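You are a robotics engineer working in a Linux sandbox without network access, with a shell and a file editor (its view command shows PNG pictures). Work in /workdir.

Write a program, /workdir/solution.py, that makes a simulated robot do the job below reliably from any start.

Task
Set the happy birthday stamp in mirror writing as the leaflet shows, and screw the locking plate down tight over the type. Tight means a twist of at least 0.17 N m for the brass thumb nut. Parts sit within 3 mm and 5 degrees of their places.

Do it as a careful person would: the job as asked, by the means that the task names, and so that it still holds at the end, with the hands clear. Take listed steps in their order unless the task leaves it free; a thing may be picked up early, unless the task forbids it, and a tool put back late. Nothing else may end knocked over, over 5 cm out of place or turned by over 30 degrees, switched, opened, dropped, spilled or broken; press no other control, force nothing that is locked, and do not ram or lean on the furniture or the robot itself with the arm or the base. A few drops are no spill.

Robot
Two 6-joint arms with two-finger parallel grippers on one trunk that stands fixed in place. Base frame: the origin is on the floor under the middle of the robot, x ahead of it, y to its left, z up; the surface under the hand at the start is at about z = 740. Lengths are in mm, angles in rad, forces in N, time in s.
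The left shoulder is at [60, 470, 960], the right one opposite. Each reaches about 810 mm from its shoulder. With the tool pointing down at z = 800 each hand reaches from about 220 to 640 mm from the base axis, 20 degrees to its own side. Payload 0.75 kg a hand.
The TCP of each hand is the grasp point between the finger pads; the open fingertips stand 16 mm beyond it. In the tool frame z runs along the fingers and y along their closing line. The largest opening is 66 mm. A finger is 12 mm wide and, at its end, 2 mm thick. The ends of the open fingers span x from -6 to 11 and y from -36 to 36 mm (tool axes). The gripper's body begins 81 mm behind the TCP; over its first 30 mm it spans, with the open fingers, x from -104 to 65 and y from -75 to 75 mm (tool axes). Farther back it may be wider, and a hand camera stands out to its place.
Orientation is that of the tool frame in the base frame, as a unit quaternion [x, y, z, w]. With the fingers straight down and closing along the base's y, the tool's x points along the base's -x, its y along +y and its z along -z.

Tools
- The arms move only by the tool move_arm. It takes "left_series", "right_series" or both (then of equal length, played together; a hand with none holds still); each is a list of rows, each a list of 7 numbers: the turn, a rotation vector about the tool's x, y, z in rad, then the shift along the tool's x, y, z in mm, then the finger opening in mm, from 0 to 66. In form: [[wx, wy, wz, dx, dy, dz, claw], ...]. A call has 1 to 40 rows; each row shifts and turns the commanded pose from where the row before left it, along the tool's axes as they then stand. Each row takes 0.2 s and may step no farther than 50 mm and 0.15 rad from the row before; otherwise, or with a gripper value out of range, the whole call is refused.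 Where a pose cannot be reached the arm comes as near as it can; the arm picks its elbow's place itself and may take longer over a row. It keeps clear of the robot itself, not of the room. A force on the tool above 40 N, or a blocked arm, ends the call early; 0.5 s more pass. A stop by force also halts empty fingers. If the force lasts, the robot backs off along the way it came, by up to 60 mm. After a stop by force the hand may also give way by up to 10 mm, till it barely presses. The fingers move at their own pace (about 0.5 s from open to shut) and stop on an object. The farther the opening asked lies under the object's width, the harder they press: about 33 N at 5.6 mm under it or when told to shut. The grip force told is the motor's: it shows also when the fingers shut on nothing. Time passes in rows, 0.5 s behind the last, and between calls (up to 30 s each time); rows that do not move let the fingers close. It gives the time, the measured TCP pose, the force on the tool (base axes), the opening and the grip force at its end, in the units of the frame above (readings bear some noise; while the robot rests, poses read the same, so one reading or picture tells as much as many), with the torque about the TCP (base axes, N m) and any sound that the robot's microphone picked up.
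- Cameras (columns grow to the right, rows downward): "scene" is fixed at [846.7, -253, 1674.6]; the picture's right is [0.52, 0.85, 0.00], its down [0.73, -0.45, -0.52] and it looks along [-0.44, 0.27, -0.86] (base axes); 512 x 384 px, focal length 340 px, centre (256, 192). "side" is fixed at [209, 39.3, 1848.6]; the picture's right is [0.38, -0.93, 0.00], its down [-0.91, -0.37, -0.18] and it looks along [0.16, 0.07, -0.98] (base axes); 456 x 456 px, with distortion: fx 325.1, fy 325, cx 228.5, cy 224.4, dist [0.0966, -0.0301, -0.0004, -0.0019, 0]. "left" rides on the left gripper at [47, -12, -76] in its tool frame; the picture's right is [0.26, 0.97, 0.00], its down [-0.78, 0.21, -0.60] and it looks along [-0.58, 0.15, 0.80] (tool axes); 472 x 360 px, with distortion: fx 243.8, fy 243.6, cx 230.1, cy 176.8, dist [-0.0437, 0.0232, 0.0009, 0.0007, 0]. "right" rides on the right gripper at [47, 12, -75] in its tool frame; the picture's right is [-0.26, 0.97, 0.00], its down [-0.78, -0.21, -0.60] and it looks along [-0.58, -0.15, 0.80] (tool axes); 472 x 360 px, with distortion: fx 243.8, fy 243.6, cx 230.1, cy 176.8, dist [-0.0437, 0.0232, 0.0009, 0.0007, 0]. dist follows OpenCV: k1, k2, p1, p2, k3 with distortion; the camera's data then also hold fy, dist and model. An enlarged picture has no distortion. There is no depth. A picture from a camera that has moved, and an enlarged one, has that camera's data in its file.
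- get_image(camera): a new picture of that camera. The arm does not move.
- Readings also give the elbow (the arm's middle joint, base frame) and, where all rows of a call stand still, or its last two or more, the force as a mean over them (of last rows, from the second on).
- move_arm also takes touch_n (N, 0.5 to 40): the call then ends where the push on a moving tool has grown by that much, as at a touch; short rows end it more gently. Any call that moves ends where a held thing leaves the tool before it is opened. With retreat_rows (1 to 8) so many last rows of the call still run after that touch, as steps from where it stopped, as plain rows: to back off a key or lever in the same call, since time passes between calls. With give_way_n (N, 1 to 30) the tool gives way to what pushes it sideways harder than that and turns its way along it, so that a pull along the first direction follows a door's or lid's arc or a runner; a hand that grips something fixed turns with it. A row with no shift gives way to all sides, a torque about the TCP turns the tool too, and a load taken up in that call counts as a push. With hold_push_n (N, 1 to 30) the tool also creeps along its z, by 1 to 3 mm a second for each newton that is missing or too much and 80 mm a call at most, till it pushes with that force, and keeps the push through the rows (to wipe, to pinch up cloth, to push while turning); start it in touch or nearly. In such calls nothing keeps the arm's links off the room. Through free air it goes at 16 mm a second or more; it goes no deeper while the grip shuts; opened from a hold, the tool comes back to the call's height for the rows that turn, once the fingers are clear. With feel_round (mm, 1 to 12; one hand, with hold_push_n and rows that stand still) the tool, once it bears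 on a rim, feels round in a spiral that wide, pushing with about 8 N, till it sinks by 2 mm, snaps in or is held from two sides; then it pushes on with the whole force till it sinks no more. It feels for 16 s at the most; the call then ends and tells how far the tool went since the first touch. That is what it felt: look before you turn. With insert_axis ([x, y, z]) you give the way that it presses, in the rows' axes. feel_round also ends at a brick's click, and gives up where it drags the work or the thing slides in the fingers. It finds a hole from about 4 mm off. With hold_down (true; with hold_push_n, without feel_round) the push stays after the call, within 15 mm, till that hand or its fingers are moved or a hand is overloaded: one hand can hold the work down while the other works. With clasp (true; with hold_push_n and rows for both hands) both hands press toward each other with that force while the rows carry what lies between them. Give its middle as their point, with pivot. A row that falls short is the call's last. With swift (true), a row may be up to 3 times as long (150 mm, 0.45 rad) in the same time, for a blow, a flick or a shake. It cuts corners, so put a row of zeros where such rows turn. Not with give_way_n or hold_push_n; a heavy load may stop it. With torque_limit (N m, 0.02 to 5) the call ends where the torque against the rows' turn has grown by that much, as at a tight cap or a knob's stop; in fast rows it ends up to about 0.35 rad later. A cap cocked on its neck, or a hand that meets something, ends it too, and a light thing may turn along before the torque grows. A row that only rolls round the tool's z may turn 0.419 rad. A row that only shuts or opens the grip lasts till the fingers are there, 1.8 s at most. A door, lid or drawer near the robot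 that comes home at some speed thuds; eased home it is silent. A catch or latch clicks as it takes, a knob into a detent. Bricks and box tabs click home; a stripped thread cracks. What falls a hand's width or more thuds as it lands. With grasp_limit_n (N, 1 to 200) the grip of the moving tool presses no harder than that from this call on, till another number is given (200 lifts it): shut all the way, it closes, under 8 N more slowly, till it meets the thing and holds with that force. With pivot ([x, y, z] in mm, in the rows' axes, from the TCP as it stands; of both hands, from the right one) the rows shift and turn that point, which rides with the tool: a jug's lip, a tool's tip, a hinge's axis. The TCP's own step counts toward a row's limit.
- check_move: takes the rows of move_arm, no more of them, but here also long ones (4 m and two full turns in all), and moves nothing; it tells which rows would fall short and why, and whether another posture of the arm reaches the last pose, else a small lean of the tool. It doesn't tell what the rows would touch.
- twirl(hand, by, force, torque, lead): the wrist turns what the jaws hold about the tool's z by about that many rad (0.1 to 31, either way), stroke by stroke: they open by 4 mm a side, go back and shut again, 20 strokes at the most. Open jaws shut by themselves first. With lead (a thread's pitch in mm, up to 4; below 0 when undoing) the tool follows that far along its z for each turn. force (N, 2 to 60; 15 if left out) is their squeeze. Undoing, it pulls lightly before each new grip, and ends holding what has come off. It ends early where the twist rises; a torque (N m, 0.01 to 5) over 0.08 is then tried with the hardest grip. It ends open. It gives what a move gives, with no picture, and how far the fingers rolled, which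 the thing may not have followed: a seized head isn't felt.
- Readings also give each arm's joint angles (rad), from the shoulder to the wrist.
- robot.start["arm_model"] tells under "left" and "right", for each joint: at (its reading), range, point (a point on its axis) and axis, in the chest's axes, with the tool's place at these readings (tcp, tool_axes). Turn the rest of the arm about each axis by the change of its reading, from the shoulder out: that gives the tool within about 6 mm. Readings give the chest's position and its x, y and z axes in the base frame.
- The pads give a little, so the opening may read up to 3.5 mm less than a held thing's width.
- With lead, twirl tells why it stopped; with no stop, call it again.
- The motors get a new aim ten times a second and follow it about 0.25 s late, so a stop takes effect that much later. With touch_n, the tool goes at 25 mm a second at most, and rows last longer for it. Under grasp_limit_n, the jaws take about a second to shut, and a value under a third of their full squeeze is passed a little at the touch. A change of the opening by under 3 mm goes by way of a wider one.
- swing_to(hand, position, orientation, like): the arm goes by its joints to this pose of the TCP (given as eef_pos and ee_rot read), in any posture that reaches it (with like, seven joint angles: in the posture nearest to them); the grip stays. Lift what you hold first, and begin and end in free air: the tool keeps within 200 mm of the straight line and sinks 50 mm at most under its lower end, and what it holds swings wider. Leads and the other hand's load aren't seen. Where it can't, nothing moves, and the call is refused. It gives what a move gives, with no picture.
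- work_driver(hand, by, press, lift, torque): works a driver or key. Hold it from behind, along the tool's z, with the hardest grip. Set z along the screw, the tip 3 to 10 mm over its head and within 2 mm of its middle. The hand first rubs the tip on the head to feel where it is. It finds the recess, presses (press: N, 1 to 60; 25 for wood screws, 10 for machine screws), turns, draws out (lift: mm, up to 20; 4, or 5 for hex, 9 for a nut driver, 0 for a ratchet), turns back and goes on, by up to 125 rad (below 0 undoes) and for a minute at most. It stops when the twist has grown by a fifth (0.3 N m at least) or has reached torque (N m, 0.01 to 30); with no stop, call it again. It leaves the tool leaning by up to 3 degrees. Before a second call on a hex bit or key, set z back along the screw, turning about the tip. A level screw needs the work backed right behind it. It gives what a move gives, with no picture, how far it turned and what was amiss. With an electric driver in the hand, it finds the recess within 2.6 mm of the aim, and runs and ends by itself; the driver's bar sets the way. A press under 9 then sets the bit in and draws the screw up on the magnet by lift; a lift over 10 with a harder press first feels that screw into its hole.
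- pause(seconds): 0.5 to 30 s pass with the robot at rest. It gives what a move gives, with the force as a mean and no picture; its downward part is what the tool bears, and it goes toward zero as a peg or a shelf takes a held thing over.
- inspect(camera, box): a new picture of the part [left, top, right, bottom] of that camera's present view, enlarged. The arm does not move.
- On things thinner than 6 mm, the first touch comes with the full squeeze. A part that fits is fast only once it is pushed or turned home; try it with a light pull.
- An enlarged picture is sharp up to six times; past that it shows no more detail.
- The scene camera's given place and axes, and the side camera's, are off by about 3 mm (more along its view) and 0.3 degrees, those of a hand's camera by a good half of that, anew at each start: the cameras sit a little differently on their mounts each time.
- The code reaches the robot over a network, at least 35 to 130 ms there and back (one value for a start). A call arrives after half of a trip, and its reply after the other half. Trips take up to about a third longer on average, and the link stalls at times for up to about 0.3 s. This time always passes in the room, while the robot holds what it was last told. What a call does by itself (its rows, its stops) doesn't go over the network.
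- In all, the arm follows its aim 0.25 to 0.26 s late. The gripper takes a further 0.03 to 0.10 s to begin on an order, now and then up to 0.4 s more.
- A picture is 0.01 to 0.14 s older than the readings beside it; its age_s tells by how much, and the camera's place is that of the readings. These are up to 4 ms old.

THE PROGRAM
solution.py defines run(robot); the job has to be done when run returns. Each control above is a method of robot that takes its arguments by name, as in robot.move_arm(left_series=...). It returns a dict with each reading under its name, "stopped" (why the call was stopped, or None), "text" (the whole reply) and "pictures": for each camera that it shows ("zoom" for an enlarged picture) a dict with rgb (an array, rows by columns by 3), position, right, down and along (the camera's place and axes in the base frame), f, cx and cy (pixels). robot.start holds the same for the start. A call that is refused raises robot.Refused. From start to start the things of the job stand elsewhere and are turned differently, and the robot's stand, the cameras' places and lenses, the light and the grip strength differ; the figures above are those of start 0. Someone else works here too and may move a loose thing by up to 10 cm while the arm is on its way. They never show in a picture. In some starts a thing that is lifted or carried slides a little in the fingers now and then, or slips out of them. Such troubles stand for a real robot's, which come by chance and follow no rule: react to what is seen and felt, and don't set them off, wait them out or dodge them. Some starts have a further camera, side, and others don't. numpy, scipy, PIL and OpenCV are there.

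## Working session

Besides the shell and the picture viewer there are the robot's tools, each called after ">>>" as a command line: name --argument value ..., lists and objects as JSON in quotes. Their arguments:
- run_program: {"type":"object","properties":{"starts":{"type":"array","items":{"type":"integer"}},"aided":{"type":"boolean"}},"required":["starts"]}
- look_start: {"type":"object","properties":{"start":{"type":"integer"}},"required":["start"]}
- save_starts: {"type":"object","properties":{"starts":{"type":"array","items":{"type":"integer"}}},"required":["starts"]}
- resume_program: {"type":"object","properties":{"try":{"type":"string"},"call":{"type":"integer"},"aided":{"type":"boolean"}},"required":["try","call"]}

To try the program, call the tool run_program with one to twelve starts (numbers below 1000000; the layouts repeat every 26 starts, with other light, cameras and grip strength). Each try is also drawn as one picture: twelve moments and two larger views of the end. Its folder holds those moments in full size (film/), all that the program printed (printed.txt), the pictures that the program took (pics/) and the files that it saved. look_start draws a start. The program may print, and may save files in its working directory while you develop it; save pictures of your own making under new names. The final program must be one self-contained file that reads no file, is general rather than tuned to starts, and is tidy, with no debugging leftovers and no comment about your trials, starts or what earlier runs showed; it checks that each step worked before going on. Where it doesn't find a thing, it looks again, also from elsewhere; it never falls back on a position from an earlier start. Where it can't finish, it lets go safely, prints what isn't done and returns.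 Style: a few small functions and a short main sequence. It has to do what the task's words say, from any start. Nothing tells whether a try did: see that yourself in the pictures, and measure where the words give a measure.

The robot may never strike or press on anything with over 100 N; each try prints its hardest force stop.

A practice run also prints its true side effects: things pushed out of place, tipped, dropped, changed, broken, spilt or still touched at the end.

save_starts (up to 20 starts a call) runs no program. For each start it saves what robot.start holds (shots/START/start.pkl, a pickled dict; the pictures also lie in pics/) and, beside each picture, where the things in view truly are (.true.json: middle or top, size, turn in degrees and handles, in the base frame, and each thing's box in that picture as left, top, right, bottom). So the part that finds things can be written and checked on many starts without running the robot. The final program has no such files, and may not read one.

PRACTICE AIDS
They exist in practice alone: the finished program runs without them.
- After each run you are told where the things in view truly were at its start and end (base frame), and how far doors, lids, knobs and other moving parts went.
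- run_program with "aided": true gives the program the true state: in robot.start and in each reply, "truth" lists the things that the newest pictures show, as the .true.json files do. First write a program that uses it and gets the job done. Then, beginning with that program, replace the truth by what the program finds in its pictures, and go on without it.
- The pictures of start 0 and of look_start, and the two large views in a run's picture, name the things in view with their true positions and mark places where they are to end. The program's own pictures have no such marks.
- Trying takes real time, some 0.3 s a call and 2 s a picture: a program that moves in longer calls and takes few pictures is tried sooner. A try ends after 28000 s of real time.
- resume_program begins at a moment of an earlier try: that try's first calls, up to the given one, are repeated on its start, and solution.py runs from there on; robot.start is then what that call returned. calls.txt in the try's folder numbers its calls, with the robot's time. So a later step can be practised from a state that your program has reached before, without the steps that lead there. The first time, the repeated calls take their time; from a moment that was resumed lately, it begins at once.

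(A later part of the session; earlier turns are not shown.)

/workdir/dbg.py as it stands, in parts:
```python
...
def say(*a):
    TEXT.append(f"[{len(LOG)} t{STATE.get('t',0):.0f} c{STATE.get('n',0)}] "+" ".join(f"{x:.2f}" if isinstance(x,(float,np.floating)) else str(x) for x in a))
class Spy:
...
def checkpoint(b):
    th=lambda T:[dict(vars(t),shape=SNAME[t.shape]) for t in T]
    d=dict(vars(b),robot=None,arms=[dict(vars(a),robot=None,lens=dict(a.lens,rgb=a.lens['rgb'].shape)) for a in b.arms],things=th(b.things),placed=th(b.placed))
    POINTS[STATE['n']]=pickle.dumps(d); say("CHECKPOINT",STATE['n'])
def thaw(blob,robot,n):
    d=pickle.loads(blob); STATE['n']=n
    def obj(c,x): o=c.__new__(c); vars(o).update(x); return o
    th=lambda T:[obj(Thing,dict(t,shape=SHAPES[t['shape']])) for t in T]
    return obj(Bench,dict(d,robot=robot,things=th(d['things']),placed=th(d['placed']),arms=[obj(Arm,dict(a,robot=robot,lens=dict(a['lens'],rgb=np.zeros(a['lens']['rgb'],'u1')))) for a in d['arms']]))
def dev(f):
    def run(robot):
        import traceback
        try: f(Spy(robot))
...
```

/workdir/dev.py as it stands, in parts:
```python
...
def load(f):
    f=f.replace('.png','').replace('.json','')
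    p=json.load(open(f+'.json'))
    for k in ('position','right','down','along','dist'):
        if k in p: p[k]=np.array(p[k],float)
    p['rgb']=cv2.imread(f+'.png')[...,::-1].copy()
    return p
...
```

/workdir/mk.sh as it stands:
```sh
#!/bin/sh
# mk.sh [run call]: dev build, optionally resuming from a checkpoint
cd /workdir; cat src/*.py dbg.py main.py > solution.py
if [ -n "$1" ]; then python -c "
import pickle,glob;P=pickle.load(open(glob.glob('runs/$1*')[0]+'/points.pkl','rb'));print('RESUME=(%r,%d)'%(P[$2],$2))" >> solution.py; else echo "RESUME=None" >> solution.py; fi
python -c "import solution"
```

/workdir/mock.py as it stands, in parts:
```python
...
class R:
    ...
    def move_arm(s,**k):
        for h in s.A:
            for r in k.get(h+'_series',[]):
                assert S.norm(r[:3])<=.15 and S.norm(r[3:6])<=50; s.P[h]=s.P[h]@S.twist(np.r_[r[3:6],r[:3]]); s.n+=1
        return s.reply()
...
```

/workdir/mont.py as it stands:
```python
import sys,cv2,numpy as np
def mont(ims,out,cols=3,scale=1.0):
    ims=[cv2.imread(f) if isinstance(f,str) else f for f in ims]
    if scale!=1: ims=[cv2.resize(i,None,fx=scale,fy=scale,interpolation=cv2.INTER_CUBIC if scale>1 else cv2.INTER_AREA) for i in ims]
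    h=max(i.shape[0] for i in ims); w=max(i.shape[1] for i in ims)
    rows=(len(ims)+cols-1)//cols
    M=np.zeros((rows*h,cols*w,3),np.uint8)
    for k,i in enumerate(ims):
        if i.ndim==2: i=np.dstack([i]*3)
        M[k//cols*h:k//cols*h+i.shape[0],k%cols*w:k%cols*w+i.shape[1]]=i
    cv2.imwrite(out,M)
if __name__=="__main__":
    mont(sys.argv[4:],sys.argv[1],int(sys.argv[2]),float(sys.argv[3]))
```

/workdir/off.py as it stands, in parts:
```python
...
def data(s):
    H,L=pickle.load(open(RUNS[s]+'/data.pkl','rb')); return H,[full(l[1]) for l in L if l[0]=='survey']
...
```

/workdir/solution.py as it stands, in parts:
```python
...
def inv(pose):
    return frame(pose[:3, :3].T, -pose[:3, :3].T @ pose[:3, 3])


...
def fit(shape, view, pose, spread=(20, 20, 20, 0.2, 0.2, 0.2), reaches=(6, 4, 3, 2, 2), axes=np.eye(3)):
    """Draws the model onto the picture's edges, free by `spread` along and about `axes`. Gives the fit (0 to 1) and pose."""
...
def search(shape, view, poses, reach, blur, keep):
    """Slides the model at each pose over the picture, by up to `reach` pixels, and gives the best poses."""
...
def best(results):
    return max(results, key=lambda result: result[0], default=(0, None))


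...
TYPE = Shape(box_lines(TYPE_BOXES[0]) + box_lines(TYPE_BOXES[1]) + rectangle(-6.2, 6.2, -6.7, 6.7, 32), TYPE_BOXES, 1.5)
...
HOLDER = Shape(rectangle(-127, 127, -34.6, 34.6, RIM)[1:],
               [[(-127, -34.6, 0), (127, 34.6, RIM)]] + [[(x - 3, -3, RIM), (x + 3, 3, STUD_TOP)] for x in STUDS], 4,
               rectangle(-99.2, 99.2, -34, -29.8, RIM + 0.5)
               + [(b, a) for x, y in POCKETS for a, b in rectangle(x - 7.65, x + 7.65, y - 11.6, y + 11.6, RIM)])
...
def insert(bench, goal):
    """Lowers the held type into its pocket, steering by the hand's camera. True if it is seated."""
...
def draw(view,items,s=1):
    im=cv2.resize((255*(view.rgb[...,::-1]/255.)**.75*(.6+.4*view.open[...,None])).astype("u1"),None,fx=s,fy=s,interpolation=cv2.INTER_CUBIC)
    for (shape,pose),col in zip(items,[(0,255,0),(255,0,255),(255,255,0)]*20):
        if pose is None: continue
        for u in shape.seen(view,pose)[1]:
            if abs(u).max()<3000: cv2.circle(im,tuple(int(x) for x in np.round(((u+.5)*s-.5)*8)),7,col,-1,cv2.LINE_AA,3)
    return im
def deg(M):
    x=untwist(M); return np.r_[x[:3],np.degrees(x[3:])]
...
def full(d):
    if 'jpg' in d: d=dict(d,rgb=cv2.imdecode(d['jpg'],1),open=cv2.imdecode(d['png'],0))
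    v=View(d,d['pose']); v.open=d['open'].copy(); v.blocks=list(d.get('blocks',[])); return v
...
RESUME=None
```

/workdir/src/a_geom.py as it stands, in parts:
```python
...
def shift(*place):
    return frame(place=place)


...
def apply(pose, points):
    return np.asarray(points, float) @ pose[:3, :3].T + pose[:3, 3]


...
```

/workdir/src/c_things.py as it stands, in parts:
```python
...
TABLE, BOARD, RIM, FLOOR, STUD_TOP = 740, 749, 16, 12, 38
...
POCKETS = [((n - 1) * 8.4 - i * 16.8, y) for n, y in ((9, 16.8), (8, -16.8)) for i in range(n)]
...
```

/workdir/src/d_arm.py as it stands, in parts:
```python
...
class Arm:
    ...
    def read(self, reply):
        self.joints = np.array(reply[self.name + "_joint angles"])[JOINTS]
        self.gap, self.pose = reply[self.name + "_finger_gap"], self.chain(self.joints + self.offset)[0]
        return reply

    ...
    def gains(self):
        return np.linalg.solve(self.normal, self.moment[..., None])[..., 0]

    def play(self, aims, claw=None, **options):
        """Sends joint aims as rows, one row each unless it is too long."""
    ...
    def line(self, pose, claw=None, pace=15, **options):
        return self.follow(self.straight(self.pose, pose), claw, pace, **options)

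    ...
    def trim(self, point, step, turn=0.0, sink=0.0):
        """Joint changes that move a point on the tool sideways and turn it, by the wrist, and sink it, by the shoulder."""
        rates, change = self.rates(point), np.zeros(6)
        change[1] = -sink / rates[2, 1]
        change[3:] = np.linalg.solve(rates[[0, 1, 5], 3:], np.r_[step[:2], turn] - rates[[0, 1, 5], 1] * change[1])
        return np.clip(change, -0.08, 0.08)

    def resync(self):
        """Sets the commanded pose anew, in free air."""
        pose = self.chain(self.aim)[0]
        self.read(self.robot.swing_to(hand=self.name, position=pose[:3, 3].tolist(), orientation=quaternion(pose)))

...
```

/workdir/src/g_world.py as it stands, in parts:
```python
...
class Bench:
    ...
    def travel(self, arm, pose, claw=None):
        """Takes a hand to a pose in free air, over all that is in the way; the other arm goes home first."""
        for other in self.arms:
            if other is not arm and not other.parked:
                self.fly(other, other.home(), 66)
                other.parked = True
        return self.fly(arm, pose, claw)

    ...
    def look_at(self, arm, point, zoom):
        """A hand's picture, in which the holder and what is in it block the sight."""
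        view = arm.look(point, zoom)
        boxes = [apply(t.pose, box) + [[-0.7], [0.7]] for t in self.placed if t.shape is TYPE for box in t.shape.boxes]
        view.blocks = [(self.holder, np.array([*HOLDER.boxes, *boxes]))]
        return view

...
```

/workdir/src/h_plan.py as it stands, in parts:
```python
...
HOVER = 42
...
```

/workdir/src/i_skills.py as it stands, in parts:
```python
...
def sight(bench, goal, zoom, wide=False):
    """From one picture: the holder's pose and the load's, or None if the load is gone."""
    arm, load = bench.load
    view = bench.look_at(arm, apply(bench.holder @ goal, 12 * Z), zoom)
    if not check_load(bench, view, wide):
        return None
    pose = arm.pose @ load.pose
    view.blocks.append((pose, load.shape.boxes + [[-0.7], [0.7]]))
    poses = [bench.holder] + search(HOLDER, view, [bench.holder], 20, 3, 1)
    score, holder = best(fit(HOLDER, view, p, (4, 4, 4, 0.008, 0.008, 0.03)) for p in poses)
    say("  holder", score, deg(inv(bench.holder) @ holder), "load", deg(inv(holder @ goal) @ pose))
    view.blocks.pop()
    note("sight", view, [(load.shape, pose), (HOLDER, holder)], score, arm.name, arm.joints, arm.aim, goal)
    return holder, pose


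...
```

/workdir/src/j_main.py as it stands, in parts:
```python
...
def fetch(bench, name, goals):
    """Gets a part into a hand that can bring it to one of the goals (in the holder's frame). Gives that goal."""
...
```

View /workdir/v/a.png

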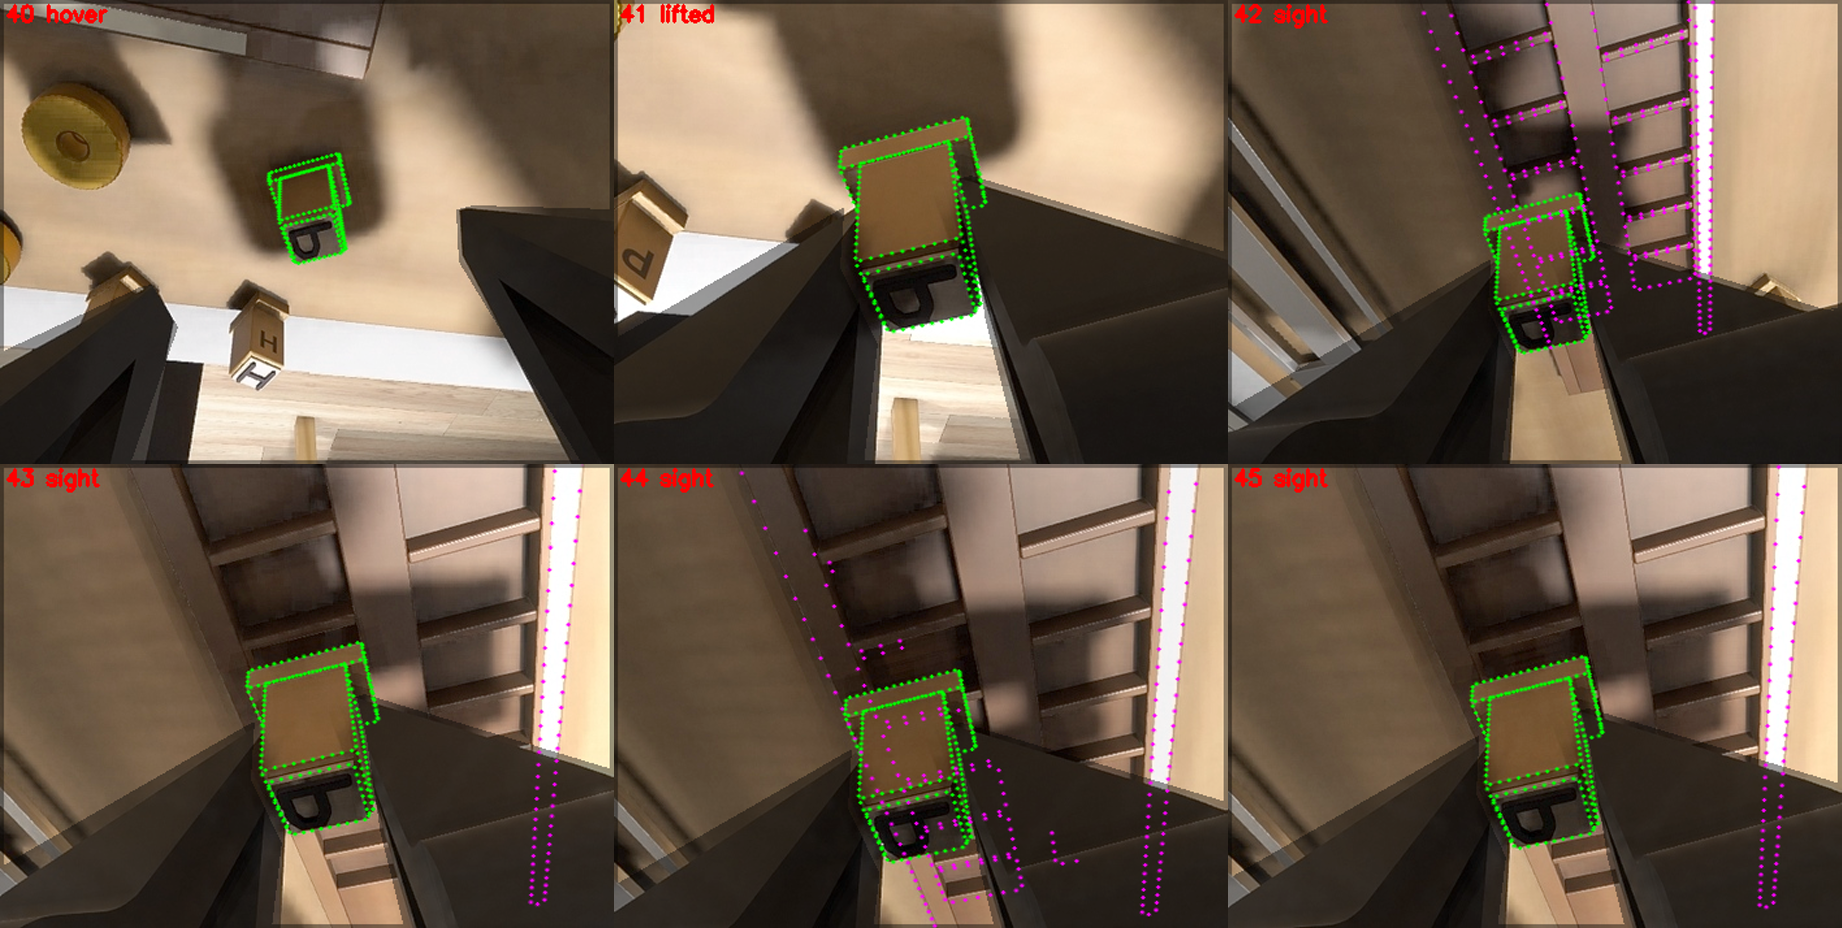

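```bash
cd /workdir; cat > an26.py <<'E'
import sys,glob; sys.path.insert(0,'/workdir')
from solution import *
from mont import mont
L=pickle.load(open(glob.glob('runs/018*')[0]+'/data.pkl','rb'))
ims=[]; prev=None
for i,l in enumerate(L):
    if l[0]!='sight': continue
    v=full(l[1]); H0=v.blocks[0][0]; pose=l[2][0][1]; goal=l[7]
    v.blocks=[(pose,TYPE.boxes+[[-.7],[.7]])]
    poses=[H0]+search(HOLDER,v,[H0],20,3,1)
    sc,H=best(fit(HOLDER,v,p,(4,4,4,.008,.008,.03)) for p in poses)
    q,aim=l[5],l[6]
    print(i,f'{sc:.2f}',deg(inv(H0)@H),'load',deg(inv(H@goal)@pose)[[0,1,2,5]],'dq',((q-prev[0])*1e3).round(1) if prev else '','daim',((aim-prev[1])*1e3).round(1) if prev else '')
    prev=q,aim
    if i in (43,44,49,54,61,62): v.blocks=[]; ims.append(draw(v,[(TYPE,pose),(HOLDER,H)]))
mont(ims,'v/a.png',3,1.3)
E
python an26.py
```

```text
42 0.74 [ 0.76 -0.35  0.27 -0.03 -0.19 -0.01] load [-1.9   0.47 46.59 -0.11] dq  daim 
43 0.71 [ 1.53 -0.86 -0.6  -0.23 -0.21 -0.07] load [-0.8  -0.52  9.58  0.48] dq [  0.  51.  32.   4. -71. -19.] daim [  2.5  50.1  42.1  -3.8 -70.  -22.5]
44 0.67 [ 1.31 -0.35 -0.63 -0.13 -0.31  0.05] load [-3.94  3.11 12.55 -0.44] dq [  0.   2. -13.  -4.  -7.  16.] daim [ -5.3 -10.   -8.5   0.8 -11.3  23. ]
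45 0.70 [ 1.   -0.48 -0.68 -0.11 -0.18 -0.01] load [-1.82  0.37 11.8  -0.09] dq [ 0.  0.  2.  4. 12. -6.] daim [  0.    0.    0.    3.2  10.2 -14.3]
46 0.67 [ 0.99 -0.1  -0.49 -0.16 -0.21  0.12] load [-3.55  3.7  12.42 -0.25] dq [  0.   0.  -2.  -7. -14.   0.] daim [  0.    0.    0.   -1.6 -12.   -0.7]
47 0.69 [ 1.01 -1.36 -0.87 -0.13 -0.25  0.03] load [-0.2  -0.07  8.19  0.27] dq [ -1.   3.   9.  10.  11. -10.] daim [ -7.7  11.2   8.4   6.   15.2 -10.8]
48 0.67 [ 1.3  -0.4  -0.18 -0.16 -0.16 -0.08] load [-2.8   1.41 10.73  0.21] dq [ -2.   0. -10.   4.   0.   0.] daim [  5.3 -10.   -8.5   3.5 -14.3  -2.4]
49 0.68 [ 1.71 -0.29 -0.91 -0.14 -0.24 -0.04] load [-2.01  2.23  3.79 -0.19] dq [  0.  12.   3.  -6. -14.   7.] daim [ 0.  35.1  0.  -3.6 -0.9  8.7]
50 0.70 [ 1.32  0.21 -0.24 -0.1  -0.18 -0.06] load [-1.24  0.42  6.11 -0.19] dq [ 0. -1. -9.  2. 19.  2.] daim [  1.1 -40.5 -15.4  -0.6  19.4   0.2]
51 0.67 [ 0.69 -0.81 -0.52 -0.07 -0.21  0.01] load [-2.78  2.05  6.66 -0.15] dq [ 2.  0.  0.  0. -9. -2.] daim [ 0.  10.   8.5  1.9 -6.3 -7.8]
52 0.68 [ 0.99 -1.18 -1.18 -0.21 -0.18  0.05] load [-0.07 -1.12  6.51 -0.3 ] dq [ 0.  0.  2.  2. 17.  3.] daim [ 0.   0.   0.   1.6 14.2 14.7]
53 0.67 [ 1.08 -1.26 -1.33 -0.15 -0.23  0.05] load [-1.46  0.88  6.82 -0.18] dq [  0.   0.   0.  -2. -10.  -3.] daim [  0.    0.    0.   -1.3 -15.2 -15.2]
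54 0.69 [ 0.72 -0.78 -0.32 -0.09 -0.16  0.  ] load [-2.54  1.51  4.1  -0.24] dq [  0.   1.   5.   2. -16.   0.] daim [ 0.  26.4  0.   1.3 -4.6  7. ]
55 0.69 [ 0.85 -1.02 -0.9  -0.18 -0.15  0.03] load [-0.11  0.26  7.06 -0.1 ] dq [ 0. -1. -8. -5. 25.  2.] daim [ -0.3 -33.7 -14.9  -2.6  21.2   2. ]
56 0.68 [ 1.14 -1.42 -1.26 -0.17 -0.25  0.04] load [-1.66  0.02  7.67  0.25] dq [ 0.  0.  0.  7. -2. -9.] daim [  0.   10.    8.5   5.  -11.7  -9.5]
57 0.68 [ 1.09 -0.84 -0.97 -0.12 -0.23  0.02] load [-0.94  0.36  7.76 -0.33] dq [ 0.  0. -2. -6.  2. 12.] daim [ 0.   0.   0.  -6.4  5.7 15.8]
58 0.66 [ 0.93 -0.91 -0.79 -0.13 -0.25  0.01] load [-4.06  1.96  8.61  0.  ] dq [  0.   0.  -2.   6. -12.  -9.] daim [  0.    0.    0.    4.3 -11.  -15.8]
59 0.68 [ 1.19 -0.93 -1.21 -0.11 -0.29 -0.02] load [-2.3   1.2   7.6  -0.44] dq [ 0.  0.  4. -4.  3.  9.] daim [ 0.   0.   0.  -4.3 14.  16.3]
60 0.69 [ 1.08 -0.84 -1.21 -0.16 -0.23 -0.03] load [-2.22  1.1   7.61 -0.46] dq [0. 0. 0. 0. 0. 0.] daim [ 0.   0.   0.   0.6  2.  -6.7]
61 0.66 [ 0.68 -0.73 -0.46 -0.19 -0.13 -0.02] load [-1.23  0.09  3.12 -0.1 ] dq [ 0.  6.  1.  2. -2. -7.] daim [ 0.  27.8  0.   0.7 -7.9  0.2]
62 0.68 [ 2.22 -2.2  -1.21 -0.18 -0.19  0.03] load [-1.02  0.52  5.21  0.21] dq [ 0. -8. 11. -2.  0. -5.] daim [  0.1 -42.7  18.5   1.4  -6.5 -11.2]
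63 0.68 [ 2.17 -1.82 -1.12 -0.04 -0.26  0.04] load [-2.24  0.14  8.03  0.01] dq [  3.   0. -11.  -5.  11.   9.] daim [  9.6   0.7 -23.7 -10.   13.4  22.4]
64 0.66 [ 2.21 -1.69 -0.47 -0.08 -0.25  0.05] load [-3.49  2.24  8.65 -0.37] dq [ 0. -2.  0. -4. -9.  7.] daim [-5.3 10.   8.5 -2.9 -7.4  0.6]
65 0.67 [ 2.15 -1.41 -0.54 -0.08 -0.16  0.03] load [-1.88  0.51  8.49  0.77] dq [  0.   0.   0.   0.  10. -19.] daim [  0.    0.    0.    4.6   9.3 -25.3]
66 0.67 [ 2.43 -1.9  -0.85 -0.17 -0.3   0.16] load [-2.58  2.7   9.7  -0.67] dq [ 0.  0. -3. -5. -3. 24.] daim [  0.    0.    0.   -4.9 -15.   30.4]
67 0.66 [ 2.46 -2.03 -0.91 -0.16 -0.31  0.17] load [-3.19  2.28  9.79 -0.47] dq [ 0.  0.  0.  4.  0. -5.] daim [  0.    0.    0.   10.4   6.3 -16.8]
68 0.66 [ 2.15 -1.36 -0.26 -0.04 -0.19 -0.04] load [-5.83  0.41  3.89 -0.35] dq [  0.  10.   0.  15. -14.  -6.] daim [ 0.  34.5  0.   6.9 -7.6  5.1]
```

View /workdir/v/a.png

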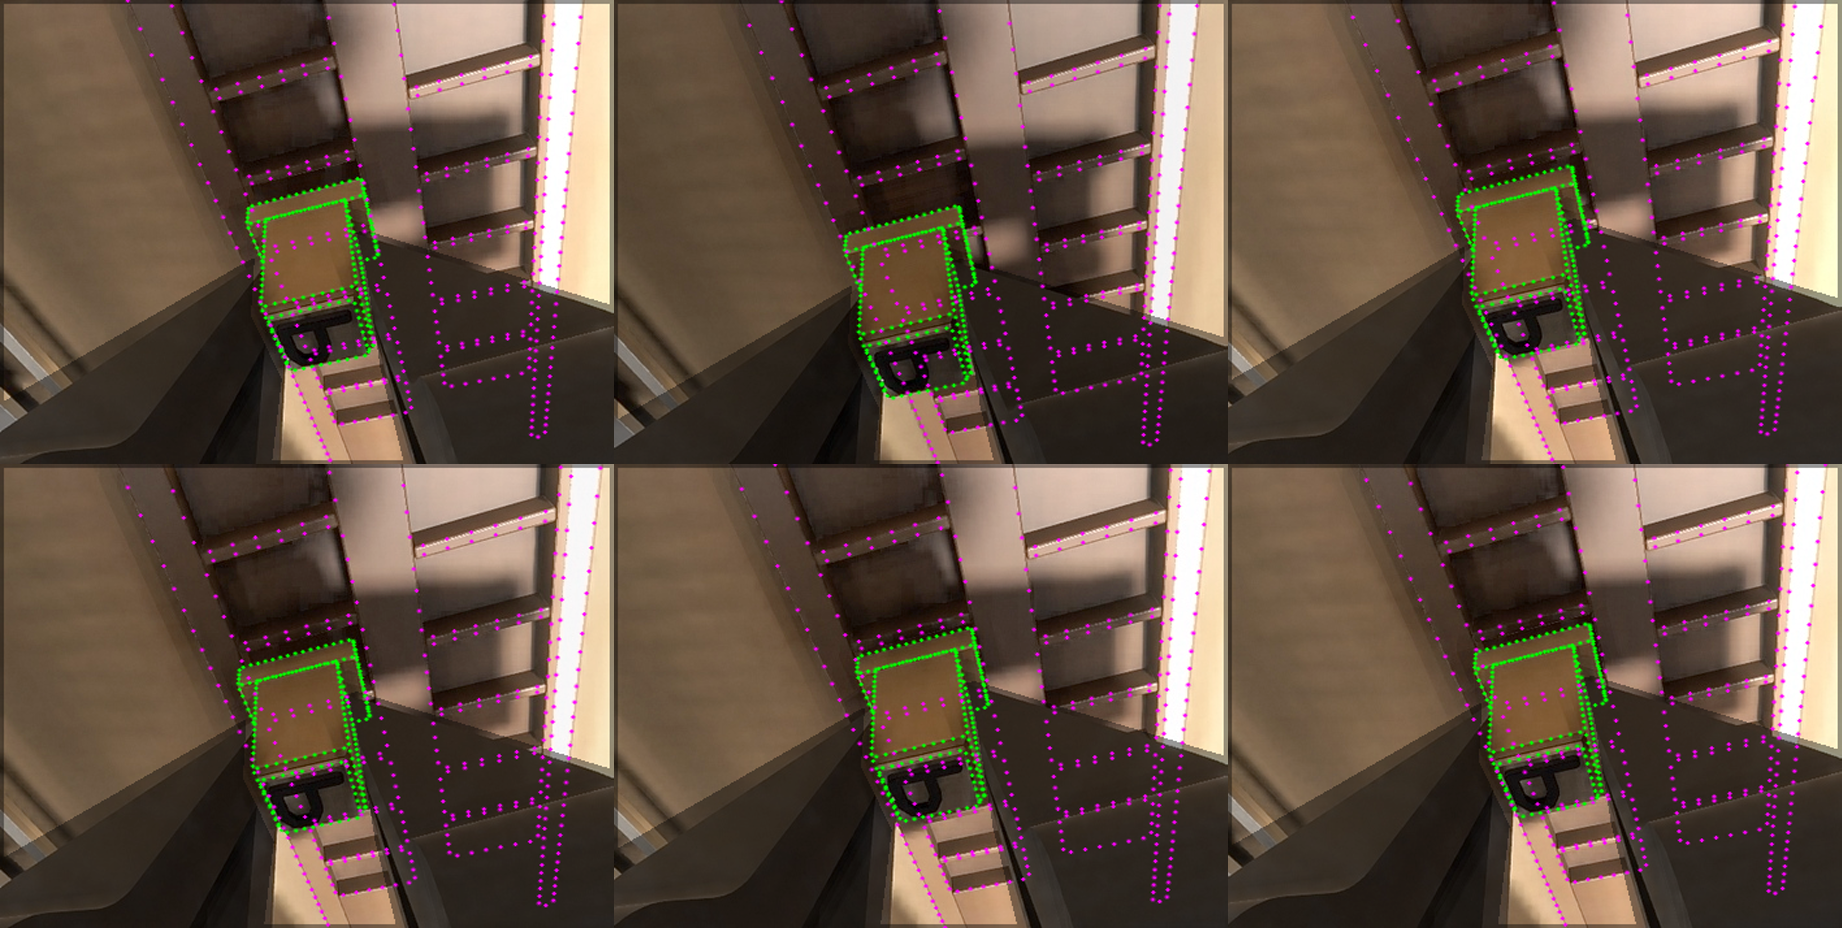

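```bash
cd /workdir; cat > an27.py <<'E'
import sys,glob; sys.path.insert(0,'/workdir')
from solution import *
L=pickle.load(open(glob.glob('runs/018*')[0]+'/data.pkl','rb'))
q0=None
for i,l in enumerate(L):
    if l[0]!='sight': continue
    q,aim=l[5],l[6]
    if i==43: q0=q
    if q0 is not None: print(i,((q-q0)*1e3).round().astype(int),((aim-q0)*1e3).round().astype(int),((aim-q)*1e3).round().astype(int))
print(q0)
E
python an27.py; sed -n 92,104p runs/018_start0/calls.txt; ls an*.py lib; grep -l "stick" an*.py dev.py
```

```text
43 [0 0 0 0 0 0] [  5 -10  -7  -4   0   2] [  5 -10  -7  -4   0   2]
44 [  0   2 -13  -4  -7  16] [  0 -20 -16  -3 -11  25] [  0 -22  -3   1  -4   9]
45 [  0   2 -11   0   5  10] [  0 -20 -16   0  -1  10] [  0 -22  -5   0  -6   0]
46 [  0   2 -13  -7  -9  10] [  0 -20 -16  -1 -13  10] [  0 -22  -3   6  -4   0]
47 [-1  5 -4  3  2  0] [-8 -8 -8  5  2 -1] [ -7 -13  -4   2   0  -1]
48 [ -3   5 -14   7   2   0] [ -2 -18 -16   8 -12  -3] [  1 -23  -2   1 -14  -3]
49 [ -3  17 -11   1 -12   7] [ -2  17 -16   5 -13   5] [ 1  0 -5  4 -1 -2]
50 [ -3  16 -20   3   7   9] [ -1 -24 -32   4   6   5] [  2 -40 -12   1  -1  -4]
51 [ -1  16 -20   3  -2   7] [ -1 -14 -23   6   0  -2] [  0 -30  -3   3   2  -9]
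52 [ -1  16 -18   5  15  10] [ -1 -14 -23   7  14  12] [  0 -30  -5   2  -1   2]
53 [ -1  16 -18   3   5   7] [ -1 -14 -23   6  -1  -3] [  0 -30  -5   3  -6 -10]
54 [ -1  17 -13   5 -11   7] [ -1  13 -23   7  -6   4] [  0  -4 -10   2   5  -3]
55 [ -1  16 -21   0  14   9] [ -1 -21 -38   5  15   6] [  0 -37 -17   5   1  -3]
56 [ -1  16 -21   7  12   0] [ -1 -11 -29  10   4  -3] [  0 -27  -8   3  -8  -3]
57 [ -1  16 -23   1  14  12] [ -1 -11 -29   3   9  12] [  0 -27  -6   2  -5   0]
58 [ -1  16 -25   7   2   3] [ -1 -11 -29   8  -2  -3] [  0 -27  -4   1  -4  -6]
59 [ -1  16 -21   3   5  12] [ -1 -11 -29   3  12  13] [  0 -27  -8   0   7   1]
60 [ -1  16 -21   3   5  12] [ -1 -11 -29   4  15   6] [  0 -27  -8   1  10  -6]
61 [ -1  22 -20   5   3   5] [ -1  17 -29   5   7   6] [ 0 -5 -9  0  4  1]
62 [-1 14 -9  3  3  0] [ -1 -26 -11   6   0  -5] [  0 -40  -2   3  -3  -5]
63 [  2  14 -20  -2  14   9] [  8 -25 -35  -4  13  18] [  6 -39 -15  -2  -1   9]
64 [  2  12 -20  -6   5  16] [  3 -15 -26  -7   6  18] [  1 -27  -6  -1   1   2]
65 [  2  12 -20  -6  15  -3] [  3 -15 -26  -2  15  -7] [  1 -27  -6   4   0  -4]
66 [  2  12 -23 -11  12  21] [  3 -15 -26  -7   0  23] [  1 -27  -3   4 -12   2]
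67 [  2  12 -23  -7  12  16] [  3 -15 -26   3   7   7] [  1 -27  -3  10  -5  -9]
68 [  2  22 -23   8  -2  10] [  3  19 -26  10  -1  12] [ 1 -3 -3  2  1  2]
[ 0.87  0.91  0.98  0.08  1.11 -0.75]
92 250.2 s inspect
93 252.4 s move_arm
94 252.7 s inspect
95 254.2 s move_arm
96 254.2 s inspect
97 255.8 s move_arm
98 255.8 s inspect
99 257.4 s move_arm
100 257.5 s inspect
101 259.2 s move_arm
102 259.3 s inspect
103 260.7 s move_arm
104 260.8 s inspect
an1.py
an10.py
an11.py
an12.py
an13.py
an14.py
an15.py
an16.py
an17.py
an18.py
an19.py
an2.py
an20.py
an21.py
an22.py
an23.py
an24.py
an25.py
an26.py
an27.py
an3.py
an4.py
an5.py
an6.py
an7.py
an8.py
an9.py

lib:
kin.py
things.py
vis.py
```

```bash
cd /workdir; python - <<'E'
p='src/i_skills.py'; s=open(p).read()
s=s.replace("""    view.blocks.append((pose, load.shape.boxes + [[-0.7], [0.7]]))
""","""    view.blocks = [(pose, load.shape.boxes + [[-0.7], [0.7]])] + view.blocks[1:]
""").replace("    view.blocks.pop()\n","")
open(p,'w').write(s)
p='src/g_world.py'; s=open(p).read()
s=s.replace("""        view.blocks = [(self.holder, np.array([*HOLDER.boxes, *boxes]))]
""","""        view.blocks = [(self.holder, HOLDER.boxes)] + ([(self.holder, np.array(boxes))] if boxes else [])
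""")
open(p,'w').write(s)
E
cp main.py main_std.py
cat > main.py <<'E'
@dev
def run(robot):
    bench=thaw(RESUME[0],robot,RESUME[1])
    seat=shift(*POCKETS[4],FLOOR)
    goal=fetch(bench,'P',[seat]); arm,load=bench.load
    bench.travel(arm,bench.holder@shift(0,0,HOVER)@goal@inv(load.pose))
    holder,pose=sight(bench,goal,1.5,True); bench.holder=holder
    arm.line(holder@shift(0,0,16)@goal@inv(load.pose))
    checkpoint(bench)
    rng=np.random.default_rng(0); base=arm.aim.copy(); R={}
    W=np.array([0,0,0,1,1,1])*1e-3
    for name,pat in dict(none=[0,0],k1=[20,0],k1b=[12,0],k2=[20,-12,0],k3=[-25,-10,-3,0],k4=[-20,-20,-10,0],k5=[14,-14,7,-3,0]).items():
        out=[]
        for n in range(9):
            a=base+W*rng.uniform(-6,6,6)
            arm.play([a+W*k for k in pat]); out.append((a-arm.joints)*1e3)
        out=np.array(out); say("KICK",name,out[1:].mean(0),out[1:].std(0)); R[name]=out
    for j in (3,4,5):
        out=[]
        for k in [*range(0,24,3),*range(24,-24,-3)]:
            a=base.copy(); a[j]+=k*1e-3; arm.play([a]); out.append(round((arm.joints-base)[j]*1e3))
        say("RAMP",j,out)
E
./mk.sh 018 83
```

```text
(no output)
```

>>> resume_program --try "018_start0" --call 83

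```text
start 0: the program ran to its end; ended at 252 s after 11 calls; force stops 0; side effects: type p6 is still touched; type p6 does not stay where it was left; picture: runs/019_start0/film.png
truly, at the start (base frame, mm): greeting stamp holder middle [410.0, -15.0, 768.0], turned -90.0 degrees; leaf type middle [345.0, 86.0, 766.0], turned -137.0 degrees; flower type middle [418.0, 324.0, 766.0], turned 56.0 degrees; letter h type middle [508.0, 321.0, 766.0], turned 2.0 degrees; letter a type middle [450.0, 377.0, 757.0], turned 92.0 degrees; letter p type middle [286.0, -76.0, 766.0], turned 42.0 degrees; letter p type middle [339.0, -137.0, 766.0], turned 25.0 degrees; letter y type middle [323.0, -293.0, 766.0], turned -84.0 degrees; flower type middle [400.0, 162.0, 766.0], turned 42.0 degrees; leaf type middle [628.0, 224.0, 755.0], turned -82.0 degrees; letter b type middle [504.0, -262.0, 766.0], turned 144.0 degrees; letter i type middle [481.0, -119.0, 766.0], turned -117.0 degrees; letter r type middle [250.0, 247.0, 757.0], turned 103.0 degrees; letter t type middle [497.0, 137.0, 766.0], turned 172.0 degrees; letter h type middle [281.0, -127.0, 766.0], turned 63.0 degrees; letter d type middle [284.0, 67.0, 766.0], turned 171.0 degrees
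truly, at the end (base frame, mm): greeting stamp holder middle [410.0, -15.0, 768.0], turned -90.0 degrees; leaf type middle [345.0, 86.0, 766.0], turned -137.0 degrees; flower type middle [418.0, 324.0, 766.0], turned 56.0 degrees; letter h type middle [508.0, 321.0, 766.0], turned 2.0 degrees; letter a type middle [450.0, 377.0, 757.0], turned 92.0 degrees; letter p type middle [286.0, -76.0, 766.0], turned 42.0 degrees; letter p type middle [427.0, -16.0, 798.0], turned -90.0 degrees; letter y type middle [323.0, -293.0, 766.0], turned -84.0 degrees; flower type middle [400.0, 162.0, 766.0], turned 42.0 degrees; leaf type middle [628.0, 224.0, 755.0], turned -82.0 degrees; letter b type middle [504.0, -262.0, 766.0], turned 144.0 degrees; letter i type middle [481.0, -119.0, 766.0], turned -117.0 degrees; letter r type middle [250.0, 247.0, 757.0], turned 103.0 degrees; letter t type middle [497.0, 137.0, 766.0], turned 172.0 degrees; letter h type middle [281.0, -127.0, 766.0], turned 63.0 degrees; letter d type middle [284.0, 67.0, 766.0], turned 171.0 degrees
^^^^^
  File "solution.py", line 1176, in checkpoint
    POINTS[STATE['n']]=pickle.dumps(d); say("CHECKPOINT",STATE['n'])
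                       ~~~~~~~~~~~~^^^
_pickle.PicklingError: Can't pickle <class '<run_path>.Arm'>: import of module '<run_path>' failed

cpu 3 t 252.0
```

```bash
cd /workdir; python - <<'E'
p='dbg.py'; s=open(p).read()
s=s.replace("things=th(b.things),placed=th(b.placed))","things=th(b.things),placed=th(b.placed),load=b.load and (b.arms.index(b.load[0]),th(b.load[1:])))")
s=s.replace("    return obj(Bench,dict(d,robot","    b=obj(Bench,dict(d,robot").replace("for a in d['arms']]))\n","for a in d['arms']]))\n    if b.load: b.load=(b.arms[b.load[0]],th(b.load[1])[0])\n    return b\n")
open(p,'w').write(s)
E
./mk.sh 018 83
```

```text
(no output)
```

>>> resume_program --try "018_start0" --call 83

```text
start 0: the program ran to its end; ended at 387 s after 145 calls; force stops 0; side effects: type p6 is still touched; picture: runs/020_start0/film.png
truly, at the start (base frame, mm): greeting stamp holder middle [410.0, -15.0, 768.0], turned -90.0 degrees; leaf type middle [345.0, 86.0, 766.0], turned -137.0 degrees; flower type middle [418.0, 324.0, 766.0], turned 56.0 degrees; letter h type middle [508.0, 321.0, 766.0], turned 2.0 degrees; letter a type middle [450.0, 377.0, 757.0], turned 92.0 degrees; letter p type middle [286.0, -76.0, 766.0], turned 42.0 degrees; letter p type middle [339.0, -137.0, 766.0], turned 25.0 degrees; letter y type middle [323.0, -293.0, 766.0], turned -84.0 degrees; flower type middle [400.0, 162.0, 766.0], turned 42.0 degrees; leaf type middle [628.0, 224.0, 755.0], turned -82.0 degrees; letter b type middle [504.0, -262.0, 766.0], turned 144.0 degrees; letter i type middle [481.0, -119.0, 766.0], turned -117.0 degrees; letter r type middle [250.0, 247.0, 757.0], turned 103.0 degrees; letter t type middle [497.0, 137.0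, 766.0], turned 172.0 degrees; letter h type middle [281.0, -127.0, 766.0], turned 63.0 degrees; letter d type middle [284.0, 67.0, 766.0], turned 171.0 degrees
truly, at the end (base frame, mm): greeting stamp holder middle [410.0, -15.0, 768.0], turned -90.0 degrees; leaf type middle [345.0, 86.0, 766.0], turned -137.0 degrees; flower type middle [418.0, 324.0, 766.0], turned 56.0 degrees; letter h type middle [508.0, 321.0, 766.0], turned 2.0 degrees; letter a type middle [450.0, 377.0, 757.0], turned 92.0 degrees; letter p type middle [286.0, -76.0, 766.0], turned 42.0 degrees; letter p type middle [421.0, -18.0, 786.0], turned -88.0 degrees; letter y type middle [323.0, -293.0, 766.0], turned -84.0 degrees; flower type middle [400.0, 162.0, 766.0], turned 42.0 degrees; leaf type middle [628.0, 224.0, 755.0], turned -82.0 degrees; letter b type middle [504.0, -262.0, 766.0], turned 144.0 degrees; letter i type middle [481.0, -119.0, 766.0], turned -118.0 degrees; letter r type middle [250.0, 247.0, 757.0], turned 103.0 degrees; letter t type middle [497.0, 137.0, 766.0], turned 172.0 degrees; letter h type middle [281.0, -127.0, 766.0], turned 63.0 degrees; letter d type middle [284.0, 67.0, 766.0], turned 170.0 degrees
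cpu 3 t 387.4
```

```bash
cd /workdir; cat runs/020*/log.txt | cut -c1-220; head -3 runs/020*/calls.txt
```

```text
[0 t0 c83] plan P [ 344. -137.  761.] right 0.50 True tilt 10.42 333
[1 t238 c86]   hover 0.59 [-1.21 -0.55  2.15 -0.1   0.86  0.18]
[1 t241 c87]   settle [-0.49  0.58  0.36]
[1 t244 c90]   held 0.62 [-1.19 -0.32 -0.42 -0.12 -0.83 -0.16] 13.80
[2 t249 c92]   held 0.64 [ 0.24 -0.12  0.22 -0.29  0.2  -0.02] 13.80
[2 t249 c92]   holder 0.74 [ 1.31 -0.77 -0.71 -0.09 -0.26  0.09] load [-2.15 -0.01 44.   -0.17  0.49  0.13]
[3 t251 c93] CHECKPOINT 93
[3 t260 c102] KICK none [  5.   -18.26  -1.99   3.66  -4.4    0.29] [0.   1.3  1.32 3.34 4.46 1.95]
[3 t269 c111] KICK k1 [  3.25 -19.51  -1.99  -1.08  -8.24  -6.6 ] [0.66 0.   1.66 2.77 3.8  1.87]
[3 t278 c120] KICK k1b [  2.   -21.51  -1.74   0.21  -6.75  -4.93] [1.   0.   0.97 1.89 2.94 2.12]
[3 t289 c129] KICK k2 [  1.   -21.51  -6.49   5.04  -0.01   0.15] [0.   0.   4.18 1.95 4.36 2.66]
[3 t302 c138] KICK k3 [ -0.25 -21.51  -9.99   6.27   2.52   1.45] [0.97 0.   1.87 1.97 4.57 3.41]
[3 t314 c147] KICK k4 [ -1.   -21.51 -12.11   4.06   4.73   4.09] [0.   0.   1.58 2.7  4.81 3.37]
[3 t329 c156] KICK k5 [ -1.   -21.51  -9.74   1.35  -0.07  -0.26] [0.   0.   1.85 0.94 4.31 1.36]
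[3 t348 c180] RAMP 3 [0, 0, 0, 0, 12, 12, 14, 14, 22, 22, 17, 17, 12, 12, 7, 3, 1, -4, -4, -9, -9, -14, -14, -20]
[3 t368 c204] RAMP 4 [-2, 0, 0, 12, 12, 10, 12, 12, 26, 26, 22, 12, 14, 10, 7, 7, -2, 2, -5, -5, -18, -16, -19, -19]
[3 t387 c228] RAMP 5 [1, 1, 1, 4, 4, 6, 6, 15, 17, 17, 17, 17, 13, 13, 13, 11, 11, 4, 3, 3, -13, -13, -13, -16]
1 0.9 s swing_to
2 4.9 s move_arm
3 5.7 s swing_to
```

```bash
cd /workdir; cat > main.py <<'E'
@dev
def run(robot):
    bench=thaw(RESUME[0],robot,RESUME[1]); arm,load=bench.load
    goal=shift(*POCKETS[4],FLOOR); rng=np.random.default_rng(0)
    global say
    loud=say
    def look():
        global say
        say=lambda *a:None
        h,p=sight(bench,goal,1.8); say=loud; d=deg(inv(bench.holder)@h); bench.holder=h
        return deg(inv(h@goal)@p),d,h,p
    for name,amp in (('B',12),('B',22),('C',2.5)):
        for n in range(6):
            arm.line(bench.holder@shift(0,0,22)@goal@inv(load.pose))
            if name=='C': arm.resync()
            arm.line(bench.holder@shift(*rng.uniform(-.5,.5,2),7)@goal@inv(load.pose))
            o,d,h,p=look(); t0=STATE['t']; p0=load.pose
            if name=='B':
                foot=p[:3,3]; miss=apply(h@goal,4*Z)-foot
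                ch=arm.trim(foot,miss,0,-miss[2]); way=np.array([0,1.,0,0,0,0])
                base=arm.aim+ch+(way-arm.way)*way*arm.gains()[:,1]; arm.way[1]=1
                sink=arm.trim(foot,0*X,0,5)*way
                aims=[(arm.aim+base)/2,base]
                N=18
                for k in range(N):
                    a=amp*1e-3*min(1,(k+2)/10)*(1 if k<N-2 else .3); ph=k*2*np.pi/6
                    aims.append(base+sink*min(1,(k+1)/3)+np.array([0,0,0,a*np.cos(ph),a*np.sin(ph),0]))
                r=arm.play(aims+[base+sink])
            else:
                ax=(arm.pose[:3,:3].T@-Z).tolist()
                r=arm.read(robot.move_arm(**{arm.name+'_series':[[0,0,0,0,0,0,0]]*2},hold_push_n=5,feel_round=amp,insert_axis=ax)); arm.aim=arm.joints
                say(r['text'][:260].replace('\n',' '))
            o2,d,h,p=look()
            say(name,amp,o[[0,1,2,5]],'->',o2,'holder',d[[0,1,5]],'slip',deg(inv(p0)@load.pose)[[0,2,4]],np.array(r[arm.name+'_contact_force']),STATE['t']-t0)
            if name=='C':
                arm.read(robot.move_arm(**{arm.name+'_series':[[0,0,0,*(arm.pose[:3,:3].T@Z*12),0]]*2})); arm.aim=arm.joints; arm.resync()
E
./mk.sh 020 93
```

```text
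(no output)
```

>>> resume_program --try "020_start0" --call 93

```text
start 0: the program ran to its end; ended at 519 s after 108 calls; force stops 0; side effects: type p6 is still touched; picture: runs/021_start0/film.png
truly, at the start (base frame, mm): greeting stamp holder middle [410.0, -15.0, 768.0], turned -90.0 degrees; leaf type middle [345.0, 86.0, 766.0], turned -137.0 degrees; flower type middle [418.0, 324.0, 766.0], turned 56.0 degrees; letter h type middle [508.0, 321.0, 766.0], turned 2.0 degrees; letter a type middle [450.0, 377.0, 757.0], turned 92.0 degrees; letter p type middle [286.0, -76.0, 766.0], turned 42.0 degrees; letter p type middle [339.0, -137.0, 766.0], turned 25.0 degrees; letter y type middle [323.0, -293.0, 766.0], turned -84.0 degrees; flower type middle [400.0, 162.0, 766.0], turned 42.0 degrees; leaf type middle [628.0, 224.0, 755.0], turned -82.0 degrees; letter b type middle [504.0, -262.0, 766.0], turned 144.0 degrees; letter i type middle [481.0, -119.0, 766.0], turned -117.0 degrees; letter r type middle [250.0, 247.0, 757.0], turned 103.0 degrees; letter t type middle [497.0, 137.0, 766.0], turned 172.0 degrees; letter h type middle [281.0, -127.0, 766.0], turned 63.0 degrees; letter d type middle [284.0, 67.0, 766.0], turned 171.0 degrees
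truly, at the end (base frame, mm): greeting stamp holder middle [389.0, -74.0, 768.0], turned -89.0 degrees; leaf type middle [345.0, 86.0, 766.0], turned -137.0 degrees; flower type middle [418.0, 324.0, 766.0], turned 56.0 degrees; letter h type middle [508.0, 321.0, 766.0], turned 2.0 degrees; letter a type middle [450.0, 377.0, 757.0], turned 92.0 degrees; letter p type middle [286.0, -76.0, 766.0], turned 42.0 degrees; letter p type middle [405.0, -64.0, 785.0], turned -87.0 degrees; letter y type middle [323.0, -293.0, 766.0], turned -84.0 degrees; flower type middle [400.0, 162.0, 766.0], turned 42.0 degrees; leaf type middle [628.0, 224.0, 755.0], turned -82.0 degrees; letter b type middle [504.0, -262.0, 766.0], turned 144.0 degrees; letter i type middle [481.0, -119.0, 766.0], turned -117.0 degrees; letter r type middle [250.0, 247.0, 757.0], turned 103.0 degrees; letter t type middle [497.0, 137.0, 766.0], turned 172.0 degrees; letter h type middle [281.0, -127.0, 766.0], turned 63.0 degrees; letter d type middle [284.0, 67.0, 766.0], turned 171.0 degrees
cpu 36 t 518.9
```

```bash
cd /workdir; cat runs/021*/log.txt | cut -c1-300
```

```text
[2 t262 c98] B 12 [0.86 0.2  7.75 0.5 ] -> [-0.35 -0.17 -0.41  0.61 -1.78  0.58] holder [ 0.55 -3.25  0.29] slip [-0.04 -0.21 -0.24] [ 0.  -0.5  4. ] 8.50
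[4 t274 c103] B 12 [-1.36  1.05  7.11  0.36] -> [-0.09 -0.18 -1.09  0.2  -1.03  0.22] holder [1.19 0.22 0.05] slip [ 0.04 -0.23 -0.34] [0.4 0.8 6.8] 7.20
[6 t285 c108] B 12 [ 0.57 -2.11  4.64  0.33] -> [-0.95  0.39 -1.44  0.14 -0.6  -0.02] holder [2.13 1.67 0.18] slip [ 0.05 -0.2  -0.35] [1.  0.4 1.6] 5.90
[8 t294 c113] B 12 [-0.82  0.27  6.18  0.4 ] -> [-0.2  -0.19 -1.57 -0.08 -0.83  0.24] holder [ 1.82 -0.01  0.28] slip [ 0.2  -0.19 -0.35] [-0.7 -1.5  3.2] 6.10
[10 t303 c118] B 12 [-1.62  1.63  7.18  0.1 ] -> [-0.3   0.01 -1.61 -0.4  -1.16  0.34] holder [ 1.58 -0.07 -0.14] slip [ 0.15  0.02 -0.25] [ 0.4 -1.2  4.1] 5.30
[12 t312 c123] B 12 [-1.57 -0.14  6.64  0.51] -> [-0.73  0.5  -1.7  -0.25 -0.73  0.14] holder [ 2.56 -1.12 -0.05] slip [ 0.07  0.   -0.12] [-0.6 -0.2  7.3] 5.40
[14 t321 c128] B 22 [-0.07 -0.49  3.41  0.08] -> [-0.75  0.48 -1.67  0.12 -0.63  0.5 ] holder [ 3.56  1.67 -0.36] slip [-0.04 -0.01  0.01] [0.1 0.4 5.9] 5.40
[16 t329 c133] B 22 [-0.31 -0.54  5.28  0.14] -> [-0.76  0.52 -1.62 -0.02 -0.69 -0.  ] holder [3.3  0.85 0.39] slip [ 0.05 -0.02 -0.14] [-1.6 -1.5  2.8] 5.10
[18 t338 c138] B 22 [-1.01  0.54  4.72  0.18] -> [-0.8   0.46 -1.69 -0.3  -0.63  0.35] holder [ 2.36 -0.51  0.09] slip [ 0.   -0.03 -0.08] [-0.1 -1.5  2.6] 5.50
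[20 t348 c143] B 22 [-0.2   1.21  4.01  0.2 ] -> [-0.66  0.5  -1.72 -0.44 -0.67 -0.26] holder [ 2.7  -0.98  0.43] slip [ 0.06 -0.09 -0.2 ] [-0.9 -1.6  3.8] 5.50
[22 t358 c148] B 22 [-0.51  0.88  3.46  0.32] -> [-0.61  0.52 -1.86 -0.32 -0.66 -0.2 ] holder [ 1.74 -2.02  0.7 ] slip [ 0.06 -0.02 -0.11] [-0.9 -0.6  3.1] 6.40
[24 t369 c153] B 22 [-0.46  1.14  3.84  0.39] -> [-0.76  0.55 -1.83 -0.34 -0.5   0.41] holder [ 2.6  -1.66  0.03] slip [-0.01  0.03 -0.04] [-1.2  0.3  2. ] 6.00
[25 t392 c158] t: 391.5 left_eef_pos: [250.4, 510.1, 997.0] left_ee_rot: [-0.049, 0.999, 0.001, -0.006] left_contact_force: [0.4, -0.5, 0.1] left_mean force: [0.01, 0.04, 0.0] left_wrist_torque: [0.01, 0.02, -0.01] left_finger_gap: 65.8 left_grip_force: 0.1 left_joint angles
[26 t392 c159] C 2.50 [-0.2   0.53  7.67  0.29] -> [-0.33  0.12 -1.79  0.39  0.55 -0.01] holder [-1.09  0.39 -0.05] slip [ 0.02 -0.08 -0.22] [2.6 5.1 4.5] 18.10
[27 t415 c166] t: 415.4 left_eef_pos: [250.4, 510.1, 997.0] left_ee_rot: [-0.049, 0.999, 0.001, -0.006] left_contact_force: [-0.8, 0.4, 0.0] left_mean force: [0.05, -0.05, -0.05] left_wrist_torque: [0.01, -0.05, 0.04] left_finger_gap: 65.8 left_grip_force: 0.0 left_joint ang
[28 t415 c167] C 2.50 [-4.06  5.96 10.47  0.32] -> [-2.95  4.49  6.07 -0.34 -0.19 -0.85] holder [1.24 0.3  0.33] slip [ 0.02  0.01 -0.02] [0.  1.8 7.1] 17.80
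[29 t439 c174] t: 439.3 left_eef_pos: [250.4, 510.1, 997.0] left_ee_rot: [-0.049, 0.999, 0.001, -0.006] left_contact_force: [0.3, -0.4, -0.1] left_mean force: [-0.04, 0.05, -0.08] left_wrist_torque: [-0.03, 0.01, 0.02] left_finger_gap: 65.8 left_grip_force: 0.2 left_joint an
[30 t439 c175] C 2.50 [-0.35  0.99  6.05  0.36] -> [-1.43  0.4  -1.94  0.12  0.47  1.54] holder [-1.96  3.31 -0.55] slip [ 0.14 -0.04 -0.33] [1.7 3.4 5.5] 17.80
[31 t463 c182] t: 463.2 left_eef_pos: [250.4, 510.1, 997.0] left_ee_rot: [-0.049, 0.999, 0.001, -0.006] left_contact_force: [-0.4, -0.5, -0.2] left_mean force: [0.02, 0.08, -0.13] left_wrist_torque: [0.0, 0.01, 0.0] left_finger_gap: 65.8 left_grip_force: 0.0 left_joint angle
[32 t463 c183] C 2.50 [5.14 2.73 6.88 0.62] -> [-1.66 -0.76  5.84  0.12  0.32 -0.7 ] holder [5.85 4.45 0.49] slip [ 0.08  0.02 -0.13] [2.7 4.5 5.2] 17.80
[33 t488 c190] t: 488.1 left_eef_pos: [250.4, 510.1, 997.0] left_ee_rot: [-0.049, 0.999, 0.001, -0.006] left_contact_force: [-0.3, -0.2, -0.1] left_mean force: [0.02, 0.0, 0.01] left_wrist_torque: [-0.03, -0.02, 0.04] left_finger_gap: 65.8 left_grip_force: 0.1 left_joint ang
[34 t488 c191] C 2.50 [ 1.12  0.8   8.87 -0.01] -> [11.98  0.58 -1.93 -0.4   0.2  -0.53] holder [-4.51 -1.02 -0.69] slip [ 0.06 -0.06 -0.22] [0.7 1.5 2.5] 16.40
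[35 t515 c198] t: 514.8 left_eef_pos: [250.4, 510.1, 997.1] left_ee_rot: [-0.049, 0.999, 0.001, -0.006] left_contact_force: [-1.0, 0.6, -0.6] left_mean force: [0.0, -0.01, 0.0] left_wrist_torque: [0.01, -0.02, 0.03] left_finger_gap: 65.8 left_grip_force: 0.1 left_joint angle
[36 t515 c199] C 2.50 [1.03 2.78 7.65 0.42] -> [0.65 4.52 4.03 0.89 1.03 0.34] holder [ 2.51 -2.3  -0.15] slip [ 0.05 -0.01 -0.17] [0.5 3.1 6.7] 19.30
```

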